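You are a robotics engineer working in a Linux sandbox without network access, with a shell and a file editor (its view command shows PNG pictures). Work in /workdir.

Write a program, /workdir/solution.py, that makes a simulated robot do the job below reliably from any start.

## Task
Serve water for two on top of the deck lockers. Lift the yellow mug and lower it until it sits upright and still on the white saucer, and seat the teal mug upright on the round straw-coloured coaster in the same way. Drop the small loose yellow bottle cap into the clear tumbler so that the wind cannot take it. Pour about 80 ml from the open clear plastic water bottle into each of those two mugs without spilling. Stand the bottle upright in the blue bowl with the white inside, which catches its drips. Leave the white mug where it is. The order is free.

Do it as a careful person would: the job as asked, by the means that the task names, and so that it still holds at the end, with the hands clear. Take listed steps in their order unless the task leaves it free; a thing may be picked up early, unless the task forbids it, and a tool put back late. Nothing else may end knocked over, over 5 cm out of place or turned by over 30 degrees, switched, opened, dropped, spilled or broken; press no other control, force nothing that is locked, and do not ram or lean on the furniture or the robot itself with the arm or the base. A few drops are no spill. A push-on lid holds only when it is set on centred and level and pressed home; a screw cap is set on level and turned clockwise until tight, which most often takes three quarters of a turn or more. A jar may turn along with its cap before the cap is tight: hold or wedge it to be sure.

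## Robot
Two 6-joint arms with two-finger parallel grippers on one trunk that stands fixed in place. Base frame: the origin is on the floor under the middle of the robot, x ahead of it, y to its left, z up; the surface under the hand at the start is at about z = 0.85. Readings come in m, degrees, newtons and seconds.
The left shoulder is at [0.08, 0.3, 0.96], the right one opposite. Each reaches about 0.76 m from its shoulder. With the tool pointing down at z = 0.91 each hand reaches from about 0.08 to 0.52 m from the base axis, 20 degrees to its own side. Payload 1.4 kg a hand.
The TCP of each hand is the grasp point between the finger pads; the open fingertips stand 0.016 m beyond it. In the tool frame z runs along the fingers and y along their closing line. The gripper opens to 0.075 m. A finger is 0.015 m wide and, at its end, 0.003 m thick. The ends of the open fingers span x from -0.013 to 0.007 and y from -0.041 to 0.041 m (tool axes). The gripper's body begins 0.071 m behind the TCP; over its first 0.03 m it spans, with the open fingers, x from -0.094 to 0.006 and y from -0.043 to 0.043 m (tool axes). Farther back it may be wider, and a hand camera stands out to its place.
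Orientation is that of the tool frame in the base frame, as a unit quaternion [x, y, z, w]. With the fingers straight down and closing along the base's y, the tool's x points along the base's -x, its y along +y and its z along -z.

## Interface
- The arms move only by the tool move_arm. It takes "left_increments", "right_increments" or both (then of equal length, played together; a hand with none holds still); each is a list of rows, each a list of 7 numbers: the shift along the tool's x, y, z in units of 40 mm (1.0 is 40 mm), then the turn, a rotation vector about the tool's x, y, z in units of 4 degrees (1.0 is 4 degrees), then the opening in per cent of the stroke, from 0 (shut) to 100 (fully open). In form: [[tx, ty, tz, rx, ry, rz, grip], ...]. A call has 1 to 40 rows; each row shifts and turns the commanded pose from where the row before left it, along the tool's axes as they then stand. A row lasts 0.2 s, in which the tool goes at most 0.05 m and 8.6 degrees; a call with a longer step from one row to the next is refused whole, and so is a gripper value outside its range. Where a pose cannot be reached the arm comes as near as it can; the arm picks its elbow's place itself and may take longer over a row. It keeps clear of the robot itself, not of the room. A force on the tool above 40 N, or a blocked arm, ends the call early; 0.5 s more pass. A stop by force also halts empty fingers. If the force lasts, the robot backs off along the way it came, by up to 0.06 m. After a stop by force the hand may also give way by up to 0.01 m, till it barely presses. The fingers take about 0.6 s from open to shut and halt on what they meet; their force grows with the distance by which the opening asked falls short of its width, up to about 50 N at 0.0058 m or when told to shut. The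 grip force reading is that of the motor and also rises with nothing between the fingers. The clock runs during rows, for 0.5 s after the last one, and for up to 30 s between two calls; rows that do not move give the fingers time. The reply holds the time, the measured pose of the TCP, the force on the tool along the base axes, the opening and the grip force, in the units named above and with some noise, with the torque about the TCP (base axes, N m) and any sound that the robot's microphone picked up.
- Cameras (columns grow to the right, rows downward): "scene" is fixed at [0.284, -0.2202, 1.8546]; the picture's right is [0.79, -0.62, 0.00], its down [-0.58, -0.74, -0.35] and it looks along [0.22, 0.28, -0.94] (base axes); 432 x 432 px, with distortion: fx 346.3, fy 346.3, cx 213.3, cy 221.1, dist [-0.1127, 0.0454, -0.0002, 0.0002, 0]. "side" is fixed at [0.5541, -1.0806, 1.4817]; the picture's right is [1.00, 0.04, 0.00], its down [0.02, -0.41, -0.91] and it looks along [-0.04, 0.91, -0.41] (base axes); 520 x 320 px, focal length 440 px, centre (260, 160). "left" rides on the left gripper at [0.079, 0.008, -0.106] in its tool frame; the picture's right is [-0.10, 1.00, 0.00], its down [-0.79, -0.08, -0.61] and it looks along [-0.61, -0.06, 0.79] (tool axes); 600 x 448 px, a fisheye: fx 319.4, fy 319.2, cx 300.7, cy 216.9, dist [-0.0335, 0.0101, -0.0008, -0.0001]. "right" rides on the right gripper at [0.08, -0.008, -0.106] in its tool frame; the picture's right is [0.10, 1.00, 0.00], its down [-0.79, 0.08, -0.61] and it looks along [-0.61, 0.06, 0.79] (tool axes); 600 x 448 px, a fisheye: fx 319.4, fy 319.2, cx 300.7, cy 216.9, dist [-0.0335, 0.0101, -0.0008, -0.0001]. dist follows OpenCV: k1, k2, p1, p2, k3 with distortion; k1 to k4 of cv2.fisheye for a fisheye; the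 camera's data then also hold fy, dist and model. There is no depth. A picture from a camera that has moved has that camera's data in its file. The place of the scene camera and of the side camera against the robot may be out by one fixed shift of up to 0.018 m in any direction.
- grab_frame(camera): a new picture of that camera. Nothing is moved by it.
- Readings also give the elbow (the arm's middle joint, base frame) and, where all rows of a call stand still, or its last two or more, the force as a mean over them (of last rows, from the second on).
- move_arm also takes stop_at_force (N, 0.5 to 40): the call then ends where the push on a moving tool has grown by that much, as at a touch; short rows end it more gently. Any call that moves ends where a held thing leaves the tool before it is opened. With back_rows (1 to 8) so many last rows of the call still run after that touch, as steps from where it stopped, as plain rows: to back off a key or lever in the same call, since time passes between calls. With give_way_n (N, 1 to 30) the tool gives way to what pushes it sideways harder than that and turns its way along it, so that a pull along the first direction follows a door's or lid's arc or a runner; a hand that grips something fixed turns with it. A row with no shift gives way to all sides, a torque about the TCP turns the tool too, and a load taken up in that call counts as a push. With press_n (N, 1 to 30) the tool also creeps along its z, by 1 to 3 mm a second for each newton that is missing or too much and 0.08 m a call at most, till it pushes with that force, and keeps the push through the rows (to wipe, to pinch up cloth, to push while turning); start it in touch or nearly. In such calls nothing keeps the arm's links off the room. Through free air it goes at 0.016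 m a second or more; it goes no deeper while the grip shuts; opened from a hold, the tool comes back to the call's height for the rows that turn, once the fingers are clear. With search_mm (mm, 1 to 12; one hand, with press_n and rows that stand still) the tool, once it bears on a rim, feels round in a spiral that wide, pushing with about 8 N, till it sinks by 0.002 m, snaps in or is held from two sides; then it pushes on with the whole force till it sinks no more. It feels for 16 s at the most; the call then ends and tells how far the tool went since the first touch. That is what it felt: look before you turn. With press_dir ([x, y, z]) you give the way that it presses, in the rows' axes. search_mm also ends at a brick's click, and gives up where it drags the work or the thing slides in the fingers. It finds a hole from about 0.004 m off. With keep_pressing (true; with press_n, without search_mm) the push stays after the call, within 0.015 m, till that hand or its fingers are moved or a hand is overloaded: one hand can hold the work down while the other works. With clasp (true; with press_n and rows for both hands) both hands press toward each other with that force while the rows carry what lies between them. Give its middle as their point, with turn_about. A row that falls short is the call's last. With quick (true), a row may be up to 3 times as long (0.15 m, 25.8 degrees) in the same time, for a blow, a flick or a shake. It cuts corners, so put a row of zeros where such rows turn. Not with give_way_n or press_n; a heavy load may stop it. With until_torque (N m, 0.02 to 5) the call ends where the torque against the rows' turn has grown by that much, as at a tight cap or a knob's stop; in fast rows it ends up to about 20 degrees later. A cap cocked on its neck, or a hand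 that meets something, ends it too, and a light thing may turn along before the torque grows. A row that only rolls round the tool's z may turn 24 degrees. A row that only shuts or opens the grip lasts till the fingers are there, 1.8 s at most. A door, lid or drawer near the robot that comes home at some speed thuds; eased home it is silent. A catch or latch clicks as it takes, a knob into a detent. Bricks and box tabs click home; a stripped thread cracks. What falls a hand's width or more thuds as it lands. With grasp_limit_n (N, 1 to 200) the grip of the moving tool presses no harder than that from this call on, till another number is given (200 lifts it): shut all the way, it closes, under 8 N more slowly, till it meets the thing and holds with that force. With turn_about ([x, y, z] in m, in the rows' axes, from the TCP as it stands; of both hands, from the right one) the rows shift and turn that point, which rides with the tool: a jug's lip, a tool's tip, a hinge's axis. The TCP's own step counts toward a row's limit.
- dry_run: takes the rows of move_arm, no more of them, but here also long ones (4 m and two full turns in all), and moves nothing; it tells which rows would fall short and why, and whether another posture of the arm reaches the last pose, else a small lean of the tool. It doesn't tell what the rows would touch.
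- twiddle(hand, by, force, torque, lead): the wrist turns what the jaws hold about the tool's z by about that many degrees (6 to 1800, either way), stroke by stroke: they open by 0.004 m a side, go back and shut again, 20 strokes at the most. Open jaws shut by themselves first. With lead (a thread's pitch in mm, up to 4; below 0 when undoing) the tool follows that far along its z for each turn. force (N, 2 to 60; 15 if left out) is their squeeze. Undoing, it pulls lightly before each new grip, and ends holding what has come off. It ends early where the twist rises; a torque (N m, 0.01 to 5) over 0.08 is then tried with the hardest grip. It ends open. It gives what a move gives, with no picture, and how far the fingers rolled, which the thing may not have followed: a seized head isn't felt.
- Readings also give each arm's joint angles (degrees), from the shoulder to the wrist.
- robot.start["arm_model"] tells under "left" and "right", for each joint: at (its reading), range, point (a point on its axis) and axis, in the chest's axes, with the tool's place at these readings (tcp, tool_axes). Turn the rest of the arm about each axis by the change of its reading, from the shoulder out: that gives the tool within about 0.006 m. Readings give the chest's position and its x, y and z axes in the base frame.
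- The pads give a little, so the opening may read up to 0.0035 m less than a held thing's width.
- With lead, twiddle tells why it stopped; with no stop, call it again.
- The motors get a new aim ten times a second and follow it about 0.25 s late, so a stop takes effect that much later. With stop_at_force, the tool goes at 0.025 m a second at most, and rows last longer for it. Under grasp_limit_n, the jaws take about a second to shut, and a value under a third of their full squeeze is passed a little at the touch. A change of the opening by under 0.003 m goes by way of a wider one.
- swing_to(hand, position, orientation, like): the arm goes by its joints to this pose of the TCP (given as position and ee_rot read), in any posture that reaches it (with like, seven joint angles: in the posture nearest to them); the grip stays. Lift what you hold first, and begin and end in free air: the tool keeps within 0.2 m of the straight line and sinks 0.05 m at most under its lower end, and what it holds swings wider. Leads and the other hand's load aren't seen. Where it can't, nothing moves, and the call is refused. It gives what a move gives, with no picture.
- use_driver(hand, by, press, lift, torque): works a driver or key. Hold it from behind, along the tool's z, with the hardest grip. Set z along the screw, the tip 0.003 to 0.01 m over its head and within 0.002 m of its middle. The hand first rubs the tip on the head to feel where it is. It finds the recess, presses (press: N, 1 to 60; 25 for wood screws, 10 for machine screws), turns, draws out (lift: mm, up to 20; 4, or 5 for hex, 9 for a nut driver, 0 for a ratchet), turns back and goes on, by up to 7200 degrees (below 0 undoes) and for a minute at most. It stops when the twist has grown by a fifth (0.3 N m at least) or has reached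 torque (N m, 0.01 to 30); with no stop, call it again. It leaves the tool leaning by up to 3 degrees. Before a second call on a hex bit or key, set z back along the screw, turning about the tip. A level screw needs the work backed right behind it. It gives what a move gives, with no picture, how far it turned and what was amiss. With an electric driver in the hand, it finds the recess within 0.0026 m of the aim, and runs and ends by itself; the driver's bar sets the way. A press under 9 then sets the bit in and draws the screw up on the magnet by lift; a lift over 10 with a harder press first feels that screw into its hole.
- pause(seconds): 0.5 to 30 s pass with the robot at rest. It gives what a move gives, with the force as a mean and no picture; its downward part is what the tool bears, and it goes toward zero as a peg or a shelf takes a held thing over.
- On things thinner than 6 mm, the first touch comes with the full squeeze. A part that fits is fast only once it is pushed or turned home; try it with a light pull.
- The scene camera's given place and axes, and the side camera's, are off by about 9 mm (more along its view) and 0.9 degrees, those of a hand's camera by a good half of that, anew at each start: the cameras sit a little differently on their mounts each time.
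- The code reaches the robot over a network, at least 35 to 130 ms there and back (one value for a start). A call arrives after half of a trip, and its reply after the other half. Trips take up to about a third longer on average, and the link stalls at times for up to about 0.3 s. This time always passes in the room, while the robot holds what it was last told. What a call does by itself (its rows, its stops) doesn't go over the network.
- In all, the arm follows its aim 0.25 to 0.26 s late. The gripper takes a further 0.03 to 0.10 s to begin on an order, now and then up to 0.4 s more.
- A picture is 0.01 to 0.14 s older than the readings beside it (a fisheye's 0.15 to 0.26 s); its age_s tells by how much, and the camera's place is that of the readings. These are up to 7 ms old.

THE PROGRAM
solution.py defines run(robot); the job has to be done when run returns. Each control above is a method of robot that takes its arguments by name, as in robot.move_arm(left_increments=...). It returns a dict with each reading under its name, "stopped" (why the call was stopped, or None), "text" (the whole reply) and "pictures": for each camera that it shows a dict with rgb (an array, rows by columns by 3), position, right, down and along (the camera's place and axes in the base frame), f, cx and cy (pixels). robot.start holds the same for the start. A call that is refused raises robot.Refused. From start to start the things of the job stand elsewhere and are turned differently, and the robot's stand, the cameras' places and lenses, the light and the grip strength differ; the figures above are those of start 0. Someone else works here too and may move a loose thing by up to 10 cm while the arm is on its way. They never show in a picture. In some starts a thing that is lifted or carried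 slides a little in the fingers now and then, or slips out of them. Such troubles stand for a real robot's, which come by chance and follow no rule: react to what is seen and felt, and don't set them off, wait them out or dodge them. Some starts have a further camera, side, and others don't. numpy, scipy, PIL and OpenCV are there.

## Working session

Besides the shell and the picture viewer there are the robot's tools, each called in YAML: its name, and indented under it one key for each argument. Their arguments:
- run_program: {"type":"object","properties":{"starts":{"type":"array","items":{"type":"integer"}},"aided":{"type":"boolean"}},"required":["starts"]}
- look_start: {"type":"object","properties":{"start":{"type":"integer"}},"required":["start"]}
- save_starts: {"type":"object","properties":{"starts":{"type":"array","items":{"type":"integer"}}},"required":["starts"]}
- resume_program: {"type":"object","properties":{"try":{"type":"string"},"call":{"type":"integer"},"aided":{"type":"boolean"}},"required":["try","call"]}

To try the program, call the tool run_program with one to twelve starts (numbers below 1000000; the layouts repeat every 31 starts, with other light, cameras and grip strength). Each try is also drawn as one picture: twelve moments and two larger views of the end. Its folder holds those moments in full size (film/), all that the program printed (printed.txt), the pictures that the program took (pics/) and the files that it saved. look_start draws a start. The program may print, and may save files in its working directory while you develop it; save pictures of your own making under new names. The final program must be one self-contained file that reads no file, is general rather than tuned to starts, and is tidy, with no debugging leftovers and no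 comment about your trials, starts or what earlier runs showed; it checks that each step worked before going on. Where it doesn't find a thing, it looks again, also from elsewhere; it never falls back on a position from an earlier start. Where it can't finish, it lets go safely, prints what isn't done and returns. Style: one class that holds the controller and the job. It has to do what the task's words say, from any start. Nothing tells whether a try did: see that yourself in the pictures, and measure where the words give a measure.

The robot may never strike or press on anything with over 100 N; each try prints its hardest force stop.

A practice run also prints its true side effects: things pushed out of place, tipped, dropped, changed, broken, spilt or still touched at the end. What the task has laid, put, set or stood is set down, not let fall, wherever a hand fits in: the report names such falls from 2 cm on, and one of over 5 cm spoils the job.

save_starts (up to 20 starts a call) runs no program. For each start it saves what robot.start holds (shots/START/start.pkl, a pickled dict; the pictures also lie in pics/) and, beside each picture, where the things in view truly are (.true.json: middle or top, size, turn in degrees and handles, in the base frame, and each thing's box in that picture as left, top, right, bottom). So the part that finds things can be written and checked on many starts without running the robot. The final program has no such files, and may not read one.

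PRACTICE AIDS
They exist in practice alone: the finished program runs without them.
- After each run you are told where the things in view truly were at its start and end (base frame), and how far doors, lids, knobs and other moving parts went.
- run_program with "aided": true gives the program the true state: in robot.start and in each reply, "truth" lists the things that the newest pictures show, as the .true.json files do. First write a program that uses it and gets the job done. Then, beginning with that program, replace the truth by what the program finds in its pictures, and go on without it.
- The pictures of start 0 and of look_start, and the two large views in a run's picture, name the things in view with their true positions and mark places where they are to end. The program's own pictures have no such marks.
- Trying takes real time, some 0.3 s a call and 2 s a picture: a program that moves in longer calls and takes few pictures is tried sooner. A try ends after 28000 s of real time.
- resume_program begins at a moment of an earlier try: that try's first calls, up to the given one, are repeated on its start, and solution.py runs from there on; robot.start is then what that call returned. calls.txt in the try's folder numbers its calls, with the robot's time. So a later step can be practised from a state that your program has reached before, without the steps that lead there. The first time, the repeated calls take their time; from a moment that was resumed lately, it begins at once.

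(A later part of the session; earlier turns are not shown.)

```bash
cd /workdir && wc -l src/*.py && cat src/a_const.py src/g_job.py
```

```text
  107 src/a_const.py
  127 src/b_kin.py
  425 src/c_see.py
  121 src/d_find.py
  310 src/e_plan.py
  120 src/f_move.py
  403 src/g_job.py
 1613 total
"""Serves water for two on the deck lockers.

The things are tracked by fitting their outlines to the pictures.  The same filter estimates where the
cameras and the hands truly are, so every grasp and placing is aimed by sight just before it is made.
Lengths are in metres and angles in radians.  A pose is (x, y, z, azimuth, pitch, roll) of a TCP.
"""
from collections import namedtuple

import cv2
import numpy as np
from scipy.spatial.transform import Rotation

DEG = np.pi / 180
UP = np.array([0.0, 0.0, 1.0])
BALL = np.array([(np.cos(a) * np.cos(b), np.sin(a) * np.cos(b), np.sin(b))
                 for a in np.arange(8) * np.pi / 4 for b in np.arange(-2, 3) * np.pi / 4])
TOP = 0.85
SIDE = {"left": 1, "right": -1}
OTHER = {"left": "right", "right": "left"}
SCALE = np.array([1, 1, 1, 0.25, 0.25, 0.25])

# The arms.  Joints are ordered base, shoulder, elbow, wrist pitch, wrist yaw, roll.
BASE = np.array([0.06, 0.3, 0.96])
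UPPER_ARM, FOREARM, WRIST = 0.264, np.array([-0.06, 0.245]), 0.074
TOOL = np.array([0.044, 0.0, 0.1663])
JOINT_RANGE = np.array([[-140, -80, 16, -88, -88, -118], [140, 115, 173, 88, 88, 118]]) * DEG
JOINT_LOW = np.array([-120, -60, 17, -79, -82, -112]) * DEG
JOINT_HIGH = np.array([120, 110, 168, 85, 82, 112]) * DEG
# An arm reaches this far from shoulder to wrist; a pose up to SHORTFALL beyond that is taken as nearly as it goes.
LONGEST, SHORTFALL = 0.5095, 0.008
STIFFNESS = np.array([80.0, 80.0, 80.0, 10.0, 10.0, 10.0])
STROKE = 0.075
APEX = np.array([0.003, 0.0, 0.016])

# Places for a hand: azimuth and radius from its arm's base, height, pitch, and perhaps yaw and roll.
PARKED = (55, 0.3, 1.1, 60)
LOOKOUTS = [{"left": (-10, 0.3, 1.12, 66), "right": (-10, 0.3, 1.12, 66)}, {"left": (-30, 0.4, 1.13, 55)},
            {"right": (-30, 0.4, 1.13, 55)}, {"left": (0, 0.45, 1.16, 45, 0, -90), "right": (0, 0.45, 1.16, 45, 0, -90)}]

# Spheres (x, y, z, radius) round a finger, with y counted from its pad, and round the rest of a hand.
FINGER = np.array([[-0.001, 0.002, 0.009, 0.008], [-0.004, 0.007, -0.012, 0.011], [-0.008, 0.011, -0.033, 0.015],
                   [-0.011, 0.016, -0.052, 0.019], [-0.048, 0.012, -0.048, 0.020]])
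PALM = np.array([[-0.012, 0.022, -0.075, 0.024], [-0.012, -0.022, -0.075, 0.024], [-0.08, 0.022, -0.072, 0.026],
                 [-0.08, -0.022, -0.072, 0.026], [-0.044, 0, -0.11, 0.035], [-0.044, 0, -0.166, 0.04],
                 [0.015, 0, -0.117, 0.012], [0.048, 0, -0.117, 0.012], [0.083, 0, -0.115, 0.018]])
# Corners of a finger, and its two edges as the hand's camera sees them, from the tip back.
FINGER_HULL = np.array([[0.007, 0, 0.017], [-0.01, 0, 0.017], [0.007, 0.004, 0.017], [-0.066, 0, -0.04],
                        [-0.1, 0, -0.06], [0.007, 0, -0.06], [0.007, 0.034, -0.06], [0.007, 0.018, -0.022]])
FINGER_EDGES = np.array([[[-0.010, 0, 0.0049], [-0.016, 0, -0.0021], [-0.024, 0.0006, -0.0101],
                          [-0.032, 0.0013, -0.0181], [-0.040, 0.002, -0.0261]],
                         [[0.006, 0.0059, 0.0039], [0.006, 0.0073, -0.0041], [0.006, 0.0089, -0.0121],
                          [0.006, 0.0121, -0.0201], [0.006, 0.0155, -0.0281]]])

# Colour channels: weights of red, green and blue, and the step that makes a clear edge.
CHANNELS = {"yellow": ([0.5, 0.5, -1.0], 40), "teal": ([-0.6, 1.0, -0.4], 12), "white": ([0.6, 0.4, 0.0], 40),
            "red": ([1.0, 0.0, 0.0], 20), "green": ([-0.5, 1.0, -0.5], 10), "pale": ([1.0, 0.0, -0.45], 12),
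            "blue": ([-0.5, -0.5, 1.0], 25)}
AGAINST_DARK = ("white", "red", "pale")
BEHIND = 2.2

# Outlines: (kind, radius, height, channel, sign).  A "ring" is seen whole, "top" and "foot" are the arcs that
# bound a body, "face" is an arc across its front, "side" its two flanks; sign 1 is stronger inside or above.
OUTLINES = {
    "bowl": [("ring", 0.0649, 0.0561, "red", 1), ("ring", 0.0636, 0.0566, "blue", -1)],
    "saucer": [("ring", 0.0753, 0.0189, "white", 1)],
    "yellow mug": [("top", 0.0396, 0.089, "yellow", 1), ("side", 0.038, (0.01, 0.08), "yellow", 1),
                   ("foot", 0.0365, 0.0025, "yellow", 1), ("ring", 0.0346, 0.0864, "yellow", -1)],
    "teal mug": [("top", 0.0396, 0.089, "teal", 1), ("side", 0.038, (0.01, 0.08), "teal", 1),
                 ("foot", 0.0365, 0.0025, "teal", 1), ("ring", 0.0353, 0.0869, "teal", -1)],
    "coaster": [("ring", 0.0475, 0.0024, "yellow", 1)],
    "bottle": [("side", 0.0323, (0.01, 0.135), "pale", 1), ("foot", 0.0312, 0.002, "pale", 1),
               ("face", 0.0328, 0.0617, "green", 1), ("side", 0.0328, (0.064, 0.078), "green", 1),
               ("top", 0.0164, 0.1988, "yellow", 1), ("foot", 0.0154, 0.1964, "yellow", 1)],
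    "white mug": [("top", 0.0398, 0.0884, "white", 1), ("side", 0.0384, (0.01, 0.08), "white", 1),
                  ("foot", 0.0371, 0.0023, "white", 1)],
    "cap": [("top", 0.0152, 0.0112, "yellow", 1), ("foot", 0.0151, 0.0, "yellow", 1)],
    "tumbler": [("top", 0.0378, 0.09, "pale", 1), ("side", 0.0394, (0.06, 0.088), "pale", 1),
                ("foot", 0.0384, 0.0513, "pale", 1)],
}
# Bodies as upright cylinders (radius, height).
BODIES = {"saucer": [(0.075, 0.02)], "bowl": [(0.068, 0.059)], "coaster": [(0.047, 0.005)],
          "yellow mug": [(0.039, 0.088)], "teal mug": [(0.039, 0.088)], "white mug": [(0.039, 0.088)],
          "bottle": [(0.032, 0.16), (0.02, 0.213)], "tumbler": [(0.04, 0.092)], "cap": [(0.016, 0.013)]}
# Where each thing is to end, and how high above the lockers it rests there.
SEATS = {"cap": ("tumbler", 0.012), "teal mug": ("coaster", 0.005), "yellow mug": ("saucer", 0.006),
         "bottle": ("bowl", 0.007)}
AREA = (np.array([0.61, -0.02, TOP]), (0.25, 0.57))
MUGS = ("yellow mug", "teal mug", "white mug")
HANDLE = np.array([[0.050, 0.072], [0.063, 0.069], [0.072, 0.058], [0.072, 0.044], [0.064, 0.030], [0.050, 0.022]])
# Things that the scene camera alone finds, and the edge evidence that shows a thing to be in its place.
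PLAIN = ("bowl", "saucer", "yellow mug", "teal mug", "coaster", "cap")
SURE = {**dict.fromkeys(OUTLINES, 0.35), "bottle": 0.22}

# Grasps: opening, the tool's pitch (least, best, most, in degrees), range of the held width, force, weight.
Grip = namedtuple("Grip", "opening pitches widths force weight")
GRIPS = {"cap": Grip(0.055, (45, 66, 70), (0.02, 0.036), 15, 0.0),
         "bottle": Grip(STROKE, (4, 12, 20), (0.05, 0.068), 45, 4.6),
         **dict.fromkeys(MUGS[:2], Grip(0.04, (15, 62, 62), (0.0008, 0.02), 200, 2.5))}
# A way to take a thing: the hand, the grasp, how good it is, and how high the thing must rise on its way.
Plan = namedtuple("Plan", "hand grasp merit peak")

# Pouring: millilitres to a mug and to a splash for each radian more, a tilt at which nothing flows, the tilts that
# are planned for, how far out the soft arm can hold the full bottle, and a mug's inner radius and floor.
SERVING, YIELD, DRY_TILT = 80.0, 12.5 / DEG, 66 * DEG
POUR_TILTS = np.linspace(DRY_TILT, 100 * DEG, 35)
BOTTLE_REACH, MUG_BORE, MUG_FLOOR = 0.665, 0.0345, 0.007

    # ------------------------------------------------------------------ picking and placing

    def goal_of(self, name):
        """Where the thing's foot is let go of; the cap is dropped from just inside the tumbler's rim."""
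        seat, height = SEATS[name]
        if seat not in self.known:
            raise RuntimeError(f"the {seat} was not found")
        return self.foot(seat) + (0.08 if name == "cap" else height) * UP

    def seated(self, name):
        seat = SEATS[name][0]
        if name not in self.known or seat not in self.known:
            return name not in self.sought
        return bool(np.hypot(*(self.foot(name) - self.foot(seat))[:2]) < (0.03 if name == "cap" else 0.014))

    def close_in(self, hand, name, pose_now, cameras):
        """Goes to a pose that depends on where a thing is, looking on the way and on arrival."""
        self.travel(hand, pose_now(), short=0.1)
        self.look(hand, "scene")
        self.travel(hand, pose_now())
        for _ in range(4):
            self.settle(hand, 0.012)
            views = self.look(*cameras)
            if name and not self.sees(views, name):
                raise RuntimeError(f"the {name} is not where it was")
            pose = pose_now()
            miss = np.linalg.norm((pose - self.true_pose(hand)) * SCALE)
            if miss < 0.03:
                self.glide(hand, pose, 0.003)
            else:
                self.travel(hand, pose)
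            if miss < 0.016:
                return
        raise RuntimeError(f"the {hand} hand does not come to rest")

    def pick(self, name, goal, plan=None):
        """Takes hold of a thing in a way that suits the goal too, and lifts it.  Gives the hand."""
        if self.holder(name):
            return self.holder(name)
        if name not in self.known:
            raise RuntimeError(f"the {name} was not found")
        plan = plan or self.plan_grasp(name, goal)
        if not plan:
            raise RuntimeError(f"no grasp suits the {name}")
        hand, grasp = plan[:2]
        opening, _, (least, most), force, weight = GRIPS[name]
        self.park(OTHER[hand])
        self.opening[hand] = opening
        self.close_in(hand, name, lambda: sum(self.grasp_poses(name, self.foot(name), grasp)), [hand])
        if self.contact_clearance(hand, name, self.foot(name), grasp, self.obstacles(skip=[name]), -0.003) < -0.004:
            raise RuntimeError(f"something is in the way of the {name}")
        self.beside[hand] = name
        pose, back = self.grasp_poses(name, self.foot(name), grasp)
        self.glide(hand, pose + 0.5 * back, 0.003)
        self.look(hand)
        if np.linalg.norm(self.grasp_poses(name, self.foot(name), grasp)[0] - pose) > 0.012:
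            raise RuntimeError(f"the {name} has moved")
        self.glide(hand, self.grasp_poses(name, self.foot(name), grasp)[0])
        self.grip(hand, 0.0, 7, grasp_limit_n=force)
        if not least < self.reply[hand + "_width"] < most:
            raise RuntimeError(f"the grasp missed the {name}")
        self.take_load(hand, name)
        self.lift(hand, weight + 0.0098 * (self.water.get(name, 0) - (name == "bottle") * sum(self.water.values())))
        return hand

    def lift(self, hand, weight):
        """Takes up the load's weight, raises it clear, and learns the true weight from the sag."""
        name, start = self.held[hand], self.as_pose(*self.true_frame(hand, self.wanted[hand]))
        foot = self.thing_frame(name)[0]
        shares = np.r_[0, 0, 0, np.linspace(0.15, 1, 6), 1]
        joints = self.joints_for(hand, start + np.outer(shares * self.hover_height(name, foot), np.r_[UP, 0, 0, 0]))[0]
        self.weight[hand], self.trim[hand] = weight, np.zeros(6)
        self.play(hand, joints, weight * np.minimum(np.arange(1, 11) / 4, 1))
        if name != "cap":
            sag = self.sag(hand, joints[-1])
            self.weight[hand] += np.clip((joints[-1] - self.read_joints(hand)) @ sag / (sag @ sag), -0.7, 1.5)
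            self.play(hand, joints[[-1, -1]])
        self.look(hand)

    def place(self, hand, goal_now):
        """Sets the hand's load down upright at the goal, lets go, backs off and sees that it stands."""
        name, cameras = self.held[hand], [hand]

        def pose_at(rise):
            return self.carry_poses(self.load_frame(hand), goal_now() + (rise + edge_drop()) * UP, *stance)

        def edge_drop():
            return BODIES[name][0][0] * np.hypot(*stance[1][:2, 2])

        def hover():
            nonlocal stance
            stance, gap = self.plan_placing(hand, goal_now())
            if gap < -0.004:
                raise RuntimeError(f"there is no way to set the {name} down there")
            return pose_at(self.hover_height(name, goal_now()))

        stance = None
        if hover()[4] < 35 * DEG:
            cameras = [hand, "scene"] + self.watch_placing(hand, goal_now(), hover())
        else:
            self.park(OTHER[hand])
        self.close_in(hand, None, hover, cameras)
        if name == "cap":
            self.glide(hand, pose_at(0), 0.003)
        else:
            self.glide(hand, pose_at(0.014), 0.003)
            self.look(*cameras)
            if np.linalg.norm((pose_at(0.014) - self.true_pose(hand)) * SCALE) > 0.02:
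                self.lift(hand, self.weight[hand])
                raise RuntimeError(f"the {name} is not over its place")
            self.glide(hand, pose_at(0.008))
            self.lower(hand, pose_at(-0.002))
            if self.thing_frame(name)[0][2] > goal_now()[2] + edge_drop() + 0.009:
                self.lift(hand, self.weight[hand])
                raise RuntimeError(f"the {name} came to rest too high")
        self.drop_load(hand)
        self.step_back(hand)
        if not self.sees(self.look(*dict.fromkeys(cameras + ["scene"])), name):
            raise RuntimeError(f"the {name} does not show where it was let go")

    def lower(self, hand, pose):
        """Comes down on the support and hands the load's weight over to it."""
        start = self.wanted[hand]
        joints = start + np.minimum(np.arange(1, 13) / 5, 1)[:, None] * (self.joints_for(hand, pose)[0] - start)
        weight, self.weight[hand] = self.weight[hand], 0.0
        self.play(hand, joints, weight * np.clip(np.arange(9, -3, -1) / 6, 0, 1))
        self.weight[hand] = weight

    def step_back(self, hand):
        """Opens the fingers and draws them off the thing that they were round."""
        name, self.beside[hand] = self.beside[hand], None
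        self.wanted[hand], self.trim[hand] = self.read_joints(hand), np.zeros(6)
        self.grip(hand, GRIPS[name].opening if name != "cap" else max(self.opening[hand], 0.039), 5)
        pose = self.true_pose(hand)
        self.follow(hand, np.array([pose, pose + self.grasp_poses(name, pose[:3], pose[3:])[1]]), 0.05)

    def watch_placing(self, hand, goal, pose):
        """Brings the other hand's camera to bear on the goal, if it can.  Gives the cameras that then see it."""
        other = OTHER[hand]
        poses = np.linspace(self.true_pose(hand), pose, 4)
        arm = self.arm_spheres(hand, poses, self.own_spheres(hand))[0]
        for elevations, distance in (((30, 42, 55), 0.3), ((20, 32, 45), 0.42)):
            watch = self.plan_view(other, goal + 0.09 * UP, elevations, distance, arm, self.obstacles(), 0.03)
            if watch is not None and not self.held[other]:
                self.travel(other, watch)
                return [other]
        self.park(other)
        return []

    def seat(self, name, plan=None):
        """Brings a thing to where it is to end."""
        self.empty_hands(but=name)
        hand = self.holder(name)
        if hand and self.plan_placing(hand, self.goal_of(name))[1] < -0.002:
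            self.set_aside(hand)
        if not self.seated(name):
            self.place(self.pick(name, self.goal_of(name), plan), lambda: self.goal_of(name))
        if not self.seated(name):
            raise RuntimeError(f"the {name} is not in its place")
        if name == "cap" and name in self.sought:
            self.sought.remove(name)
            self.forget(name)

    def empty_hands(self, but=None):
        for hand in SIDE:
            if self.held[hand] not in (None, but):
                self.set_aside(hand)

    def set_aside(self, hand):
        """Puts the hand's load down on the nearest free spot."""
        name = self.held[hand]
        for spot in self.free_spots(name, self.thing_frame(name)[0])[:40]:
            if self.plan_placing(hand, spot)[1] > 0.004:
                return self.place(hand, lambda: spot)
        raise RuntimeError(f"there is no free spot for the {name}")

    # ------------------------------------------------------------------ pouring

    def prepare(self, name):
        """Brings an empty mug to where the bottle can be poured into it: its seat if that will do."""
        if self.water[name] > SERVING - 12:
            return
        self.empty_hands()
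        if name not in self.known:
            raise RuntimeError(f"the {name} was not found")
        spots = self.free_spots(name, np.array([0.55, 0.05, TOP]))[:25]
        choices = [(self.goal_of(name), 0.05), (self.foot(name), 0)] + [(spot, 0.05) for spot in spots[:8]]
        for spot, peak in choices[self.seated(name):] + [(spot, 1) for spot in [self.goal_of(name), *spots]]:
            room = self.pourable(name, spot, 0.012 if peak == 0 else 0.016)
            plan = room is not None and peak and self.plan_grasp(name, spot)
            if room is not None and (not peak or plan and plan.peak < peak):
                self.pour_room[name] = room
                if plan and spot[2] > TOP + 0.002:
                    self.seat(name, plan)
                elif plan:
                    self.place(self.pick(name, spot, plan), lambda: spot)
                return
        raise RuntimeError(f"there is no place to fill the {name}")

    def pourable(self, name, spot, margin):
        """The room that a pour would take with the mug at this spot; None if it or the other mug's can't be made."""
        body = np.array([[spot[0], spot[1], 0.05, spot[2] + 0.09]]), np.zeros((0, 4))
        for other, room in self.pour_room.items():
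            if other != name and self.water[other] < SERVING - 12 and self.gaps(room, body) < 0.005:
                return None
        pose = self.grasp_poses("bottle", np.zeros(3), np.array([0, GRIPS["bottle"].pitches[1] * DEG, 0]))[0]
        plan = self.plan_pour(name, spot, (-pose[:3] @ self.axes(pose), self.axes(pose).T), margin)
        return plan and plan[2]

    def measure(self, view, name):
        """Millilitres in a mug, from the highest place at which its far wall turns bluer."""
        foot, heights = self.foot(name), np.arange(-0.002, 0.084, 0.0005)
        away = np.arctan2(*(foot - view["eye"])[1::-1]) + np.linspace(-45, 45, 31) * DEG
        points = foot + MUG_BORE * self.heading(away)[:, None] + heights[:, None] * UP
        rays = view["eye"] - points
        crossings = points + rays * (0.088 - heights[:, None]) / rays[..., 2:] - foot
        colours = self.sample(cv2.GaussianBlur(view["image"], (0, 0), 0.8), self.project(view, points), 0) + 4
        blue = np.log(colours[..., 2] / colours[..., 0])
        shows = np.hypot(crossings[..., 0], crossings[..., 1]) < MUG_BORE - 0.002
        steps = np.median(np.where(shows[:, :-6], blue[:, :-6] - blue[:, 6:], 0), axis=0)
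        strong = heights[3:-3][steps > max(0.05, 0.45 * steps.max())]
        if not len(strong):
            return 0.0
        weights = np.maximum(steps - 0.04, 0) * (np.abs(heights[3:-3] - strong[-1] + 0.002) < 0.004)
        return max(0.0, (heights[3:-3] @ weights / weights.sum() - MUG_FLOOR) * np.pi * MUG_BORE ** 2 * 1e6)

    def tilt_joints(self, name, pour, tilts):
        """The right arm's joints with the bottle at these tilts and its lip on the way to or over the mug."""
        poses = self.pour_poses(self.load_frame("right"), self.foot(name), pour, tilts)
        joints, room = self.joints_for("right", poses)
        if room[tilts < 90 * DEG].min() < -3 * DEG:
            raise RuntimeError("the pour is out of reach")
        return joints

    def fill(self, name):
        """Pours a serving into a mug while the left hand's camera watches the water rise."""
        if self.water[name] > SERVING - 12:
            return
        self.empty_hands(but="bottle")
        if name not in self.known:
            raise RuntimeError(f"the {name} was not found")
        self.pick("bottle", self.goal_of("bottle"))
        plans = (self.plan_pour(name, self.foot(name), self.load_frame("right"), k) for k in (0.01, 0.007, 0.004, 0.003))
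        plan = next(filter(None, plans), None)
        if not plan:
            raise RuntimeError(f"the bottle does not reach the {name}")
        pour, watch, _ = plan

        def upright():
            return self.pour_poses(self.load_frame("right"), self.foot(name), pour, np.zeros(1))[0]

        planned = self.foot(name)
        self.opening["left"] = STROKE
        self.park("left")
        self.travel("right", upright(), short=0.1)
        self.look("scene", "right")
        self.travel("right", upright())
        self.settle("right", 0.004)
        self.travel("left", watch)
        views = self.look("left", "right")
        if np.linalg.norm(self.foot(name) - planned) > 0.025 or not self.sees(views[:1], name):
            raise RuntimeError(f"the {name} has moved")
        tilts = DRY_TILT * np.sin(np.linspace(0.03, 1, 24) * np.pi / 2) ** 2
        self.play("right", self.tilt_joints(name, pour, tilts))
        try:
            self.pour(name, pour)
        finally:
            if self.held["right"]:
                self.play("right", self.tilt_joints(name, pour, tilts[::-1]))
        if self.water[name] < SERVING - 12:
            raise RuntimeError(f"the {name} holds too little")

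    def aim_lip(self, name, pour):
        """Brings the tilted bottle's lip over the mug by sight.  Gives the joints for the tilts beyond."""
        planned = self.foot(name)
        for _ in range(2):
            self.settle("right")
            views = self.look("right", "left")
            if np.linalg.norm(self.foot(name) - planned) > 0.015 or not self.sees(views[1:], name):
                raise RuntimeError(f"the {name} has moved")
            path = self.tilt_joints(name, pour, POUR_TILTS)
            self.play("right", np.linspace(self.wanted["right"], path[0], 4)[1:])
        self.settle("right")
        return path

    def lip_miss(self, name, pour, joints):
        """How far the bottle's lip, at these joints, is from where a pour begins."""
        pose = self.pour_poses(self.load_frame("right"), self.foot(name), pour, POUR_TILTS[:1])[0]
        (position, axes), (foot, lie) = self.true_frame("right", joints), self.load_frame("right")
        return np.linalg.norm(position - pose[:3] + (axes - self.axes(pose)) @ (foot + 0.213 * lie[:, 2]))

    def pour(self, name, pour):
        """Pours in splashes, each a little steeper than the last, and measures the still water in between."""
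        path, tilt, gain = self.aim_lip(name, pour), self.onset, 0.0
        while self.water[name] < SERVING - 5 and tilt < POUR_TILTS[-1]:
            self.splash(path, tilt)
            self.onset, views = tilt - DEG, self.look("left", "right")
            if not self.sees(views[:1], name):
                raise RuntimeError(f"the {name} is out of sight")
            gain = max(self.measure(views[0], name) - self.water[name], 0)
            self.water[name] += gain
            self.weight["right"] -= 0.0098 * gain
            tilt += np.clip((SERVING - self.water[name] - 0.5 * gain) / YIELD, -1.5 * DEG, 2.2 * DEG)
            if self.lip_miss(name, pour, path[0]) > 0.007:
                path, tilt = self.aim_lip(name, pour), tilt - 2 * DEG

    def splash(self, path, tilt):
        """Tilts the bottle that far, lets it run for three seconds, tilts it back and lets the water calm."""
        shares = np.r_[np.sin(np.arange(1, 9) * np.pi / 16), np.ones(16), 0.8, 0.5, 0.2, np.zeros(22)]
        tilts = DRY_TILT + shares * (tilt - DRY_TILT)
        self.play("right", np.array([np.interp(tilts, POUR_TILTS, joint) for joint in path.T]).T)

    # ------------------------------------------------------------------ the job

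    def wake(self):
        """Backs the hands away from the lockers and finds how their cameras sit."""
        for hand in SIDE:
            self.sweep(hand, self.polar(hand, 0, 0.22, 0.97, 90))
            for azimuth in (20, 35, 50):
                self.sweep(hand, self.polar(hand, azimuth, 0.38, 1.12, -3, yaw=-20))
                if self.calibrate_mount(self.snap(hand)):
                    break
            self.sweep(hand, self.polar(hand, *PARKED))

    def survey(self):
        """Finds the things in the fixed cameras' pictures and in those of the hands, from place after place."""
        views = [self.snap(camera) for camera in self.fixed]
        for name in PLAIN:
            if name in self.sought and name not in self.known + self.loads():
                self.locate(name, views[:1], least=0.36)
        for view in views:
            self.absorb(view)
        for lookouts in LOOKOUTS:
            for hand in SIDE:
                if hand in lookouts and not self.held[hand]:
                    self.tried(self.travel, hand, self.polar(hand, *lookouts[hand]))
            pictures = self.look(*SIDE)[:2] + views
            for view in pictures:
                self.place_camera(view)
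            for name in self.sought:
                if not self.holder(name) and not (name in self.known and self.sees(pictures, name)):
                    self.forget(name)
                    self.locate(name, pictures)
            for name in set(MUGS) & set(self.known):
                for view in pictures:
                    self.vote_handle(view, name)
            if len(self.known + self.loads()) == len(self.sought):
                break
            for hand in SIDE:
                self.park(hand)

    def recover(self):
        """Clears the view after a mishap and looks at everything anew."""
        for hand in SIDE:
            if self.beside[hand] and not self.held[hand]:
                self.step_back(hand)
                self.look(hand, "scene")
        for hand in SIDE:
            self.tried(self.park, hand)
        self.survey()

    def tried(self, step, *arguments):
        """Runs a step and tells whether it went well."""
        try:
            step(*arguments)
        except (RuntimeError, self.robot.Refused) as trouble:
            print(f"{self.reply['t']:.0f} s: {trouble}")
            return False
        return True

    def attempt(self, step, *arguments):
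        """Tries a step a few times, with a fresh look at everything in between."""
        for _ in range(3):
            if self.tried(step, *arguments):
                return
            self.tried(self.recover)

    def undone(self):
        return ([f"the {name} is not on or in the {seat}" for name, (seat, _) in SEATS.items() if not self.seated(name)]
                + [f"the {name} holds {volume:.0f} ml" for name, volume in self.water.items()
                   if abs(volume - SERVING) > 12])

    def serve(self):
        self.tried(self.wake)
        self.attempt(self.survey)
        for _ in range(2):
            self.attempt(self.seat, "cap")
            for step in (self.prepare, self.fill):
                for name in self.water:
                    self.attempt(step, name)
            for name in ("bottle", "teal mug", "yellow mug"):
                self.attempt(self.seat, name)
            self.attempt(self.empty_hands)
            for hand in SIDE:
                self.attempt(self.park, hand)
            self.attempt(self.look, *self.fixed)
            if not self.undone():
                break
        print("Not done: " + "; ".join(self.undone()) if self.undone() else "Water is served.")


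def run(robot):
    WaterService(robot).serve()
```

```bash
cd /workdir && cat dbg.py mk.py && cat dryall.sh show.sh
```

```text
import pickle, time, traceback, copy
LIMIT = 750
np.set_printoptions(precision=1, suppress=True, linewidth=220)
class Proxy:
    def __init__(s, robot): s.r = robot; s.start = robot.start; s.Refused = robot.Refused; s.log = []; s.n = 0; s.truth = []; s.t = 0
    def call(s, name, **k):
        if s.t > LIMIT: raise KeyboardInterrupt
        r = getattr(s.r, name)(**k); s.n += 1; s.t = r.get('t', s.t)
        c = dict(r)
        if r.get('pictures'):
            c['pictures'] = {n: dict(p, rgb=cv2.imencode('.png', p['rgb'])[1]) for n, p in r['pictures'].items()}
            s.truth = r.get('truth', [])
        s.log.append(('call', s.n, name, k, c)); return r
    def move_arm(s, **k): return s.call('move_arm', **k)
    def swing_to(s, **k): return s.call('swing_to', **k)
    def grab_frame(s, **k): return s.call('grab_frame', **k)
    def pause(s, **k): return s.call('pause', **k)
FIELDS = 'state covariance known handle votes mount seen_at held water weight opening trim wanted command load_centre onset sought beside pour_room'.split()
class Dbg(WaterService):
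    depth = 0
    def say(s, *a):
        s.out.write('%3d %5.1f ' % (s.robot.n, s.reply['t']) + ' ' * s.depth + ' '.join(map(str, a)) + '\n'); s.out.flush()
    def shot(s, tag):
        s.robot.log.append((tag, s.robot.n, copy.deepcopy({f: getattr(s, f) for f in FIELDS if hasattr(s, f)})))
    def snap(s, c):
        v = super().snap(c); s.robot.log.append(('view', s.robot.n, c, v['joints'], v['widths'])); return v
    def look(s, *c):
        s.shot('before'); V = super().look(*c); s.shot('after')
        for v in V:
            s.say('look', v['camera'], ' '.join('%s%d' % (n[:3], 100 * a) for n in s.known + s.loads() if (a := s.agreement([v], n)) is not None))
        for h, n in s.held.items():
            if n:
                f, A = s.thing_frame(n); c = f + A[:, 2] * BODIES[n][-1][1] / 2
                T = [(np.linalg.norm(t['centre'] - c), t) for t in s.robot.truth if 'tilt' in t]
                t = min(T, key=lambda x: x[0])[1] if T else None
                lf, lA = s.load_frame(h)
                s.say('  load', n, 'foot', (f - TOP * UP) * 1000, 'tilt', np.degrees(A[:2, 2]), 'inhand', lf * 1000, np.degrees(lA[:, 2]), 'W %.1f w %.1f' % (s.weight[h], s.reply[h + '_width'] * 1000), t and ('TRUE', t['name'], t['centre'], 'tilt', t['tilt'], t['foot_top_z'], 'mid', (c * 1000)))
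        return V
    def locate(s, name, *a, **k):
        old = s.foot(name); r = super().locate(name, *a, **k); s.say('locate', name, r, old * 1000, s.foot(name) * 1000); return r
    def settle(s, h, *a):
        n = s.robot.n; e = lambda: (s.reading(h)[0] - s.forward(h, s.wanted[h])[0]) * 1000
        e0 = e(); super().settle(h, *a); s.say('settle', h, e0, '->', e(), s.robot.n - n, 'trim', np.degrees(s.trim[h]))
    def measure(s, v, n):
        s.shot('measure'); r = super().measure(v, n); s.say('measure', n, '%.1f' % r, 'W %.1f' % s.weight['right'], 'tilt %.1f' % np.degrees(np.arccos(s.thing_frame('bottle')[1][2, 2])), [t['tilt'] for t in s.robot.truth if 'bottle' in t['name']]); return r
    def refit_load(s, n, v):
        r = super().refit_load(n, v)
        if r: s.say('SLID', n)
        return r
    def lip_miss(s, *a):
        r = super().lip_miss(*a); s.say('lip miss %.1f' % (r * 1000)); return r
def traced(name):
    def f(s, *a, **k):
        shape = lambda x: getattr(x, 'shape', None)
        show = lambda x: np.degrees([x[0], np.arccos(x[1][2, 2])]) if name == 'plan_placing' and isinstance(x, tuple) else round(np.degrees(x), 1) if name == 'splash' and isinstance(x, float) else x if isinstance(x, (str, float, int, type(None))) else (np.r_[x[:3] * 1000, np.degrees(x[3:])] if shape(x) == (6,) else x * 1000) if isinstance(x, np.ndarray) and x.size < 7 else '.'
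        s.say(name, *map(show, a)); s.shot(name); s.depth += 1
        try: r = getattr(WaterService, name)(s, *a, **k)
        except Exception as e: s.say('!!', repr(e)); raise
        finally: s.depth -= 1
        if name.startswith('plan') or name == 'calibrate_mount': s.say('  ->', r if not isinstance(r, tuple) else [np.degrees(x) if shape(x) == (3,) else show(x) for x in r])
        if name in ('grip', 'lower'): s.say('  -> width', s.reply[a[0] + '_width'], s.reply[a[0] + '_gripper_force'], 'err', (s.reading(a[0])[0] - s.forward(a[0], s.wanted[a[0]])[0]) * 1000, s.held[a[0]] and (s.thing_frame(s.held[a[0]])[0] - TOP * UP) * 1000)
        if name in ('survey', 'seat'): s.say('  things', *['%s %s' % (n[:3], s.foot(n)[:2] * 1000) for n in s.known])
        return r
    setattr(Dbg, name, f)
for _n in 'seat pick place prepare fill splash aim_lip recover survey travel grip lower step_back lift plan_grasp plan_pour plan_placing set_aside calibrate_mount'.split(): traced(_n)
def run(robot):
    p = Proxy(robot); w = Dbg(p); w.out = open('log.txt', 'w')
    try: w.serve()
    except KeyboardInterrupt: print('LIMIT')
    except Exception: traceback.print_exc(limit=-2); traceback.print_exc(file=w.out)
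    finally:
        w.shot('end'); pickle.dump((robot.start, p.log), open('log.pkl', 'wb'))
import sys,glob
src=''.join(open(f).read() for f in sorted(glob.glob('/workdir/src/[a-y]_*.py')))
open('/workdir/sol.py','w').write(src)
if len(sys.argv)>1:
    open('/workdir/solution.py','w').write(src+''.join(open(f).read() for f in sys.argv[1:] if f!='clean'))
export OMP_NUM_THREADS=1; cd /workdir; python mk.py
timeout 560 python dry.py $(seq $1 2 $2) > d0.txt 2>&1 &
timeout 560 python dry.py $(seq $(($1+1)) 2 $2) > d1.txt 2>&1; wait
cat d0.txt d1.txt | grep -v "Water is served" | sed 's/cap:l p[0-9]* //;s/pour(/(/g;s/bot:r //' | cut -c1-150 | head -${3:-45}
# show.sh run from to [filter-out]
awk -v a=$2 -v b=$3 '$1>=a && $1<=b' runs/$1/log.txt | grep -v "${4:-zzzz}" | sed "s/np.float64//g;s/array//g;s/  */ /g;s/'TRUE', //;s/picnic water //;s/, 'mid'.*//" | cut -c1-190
```

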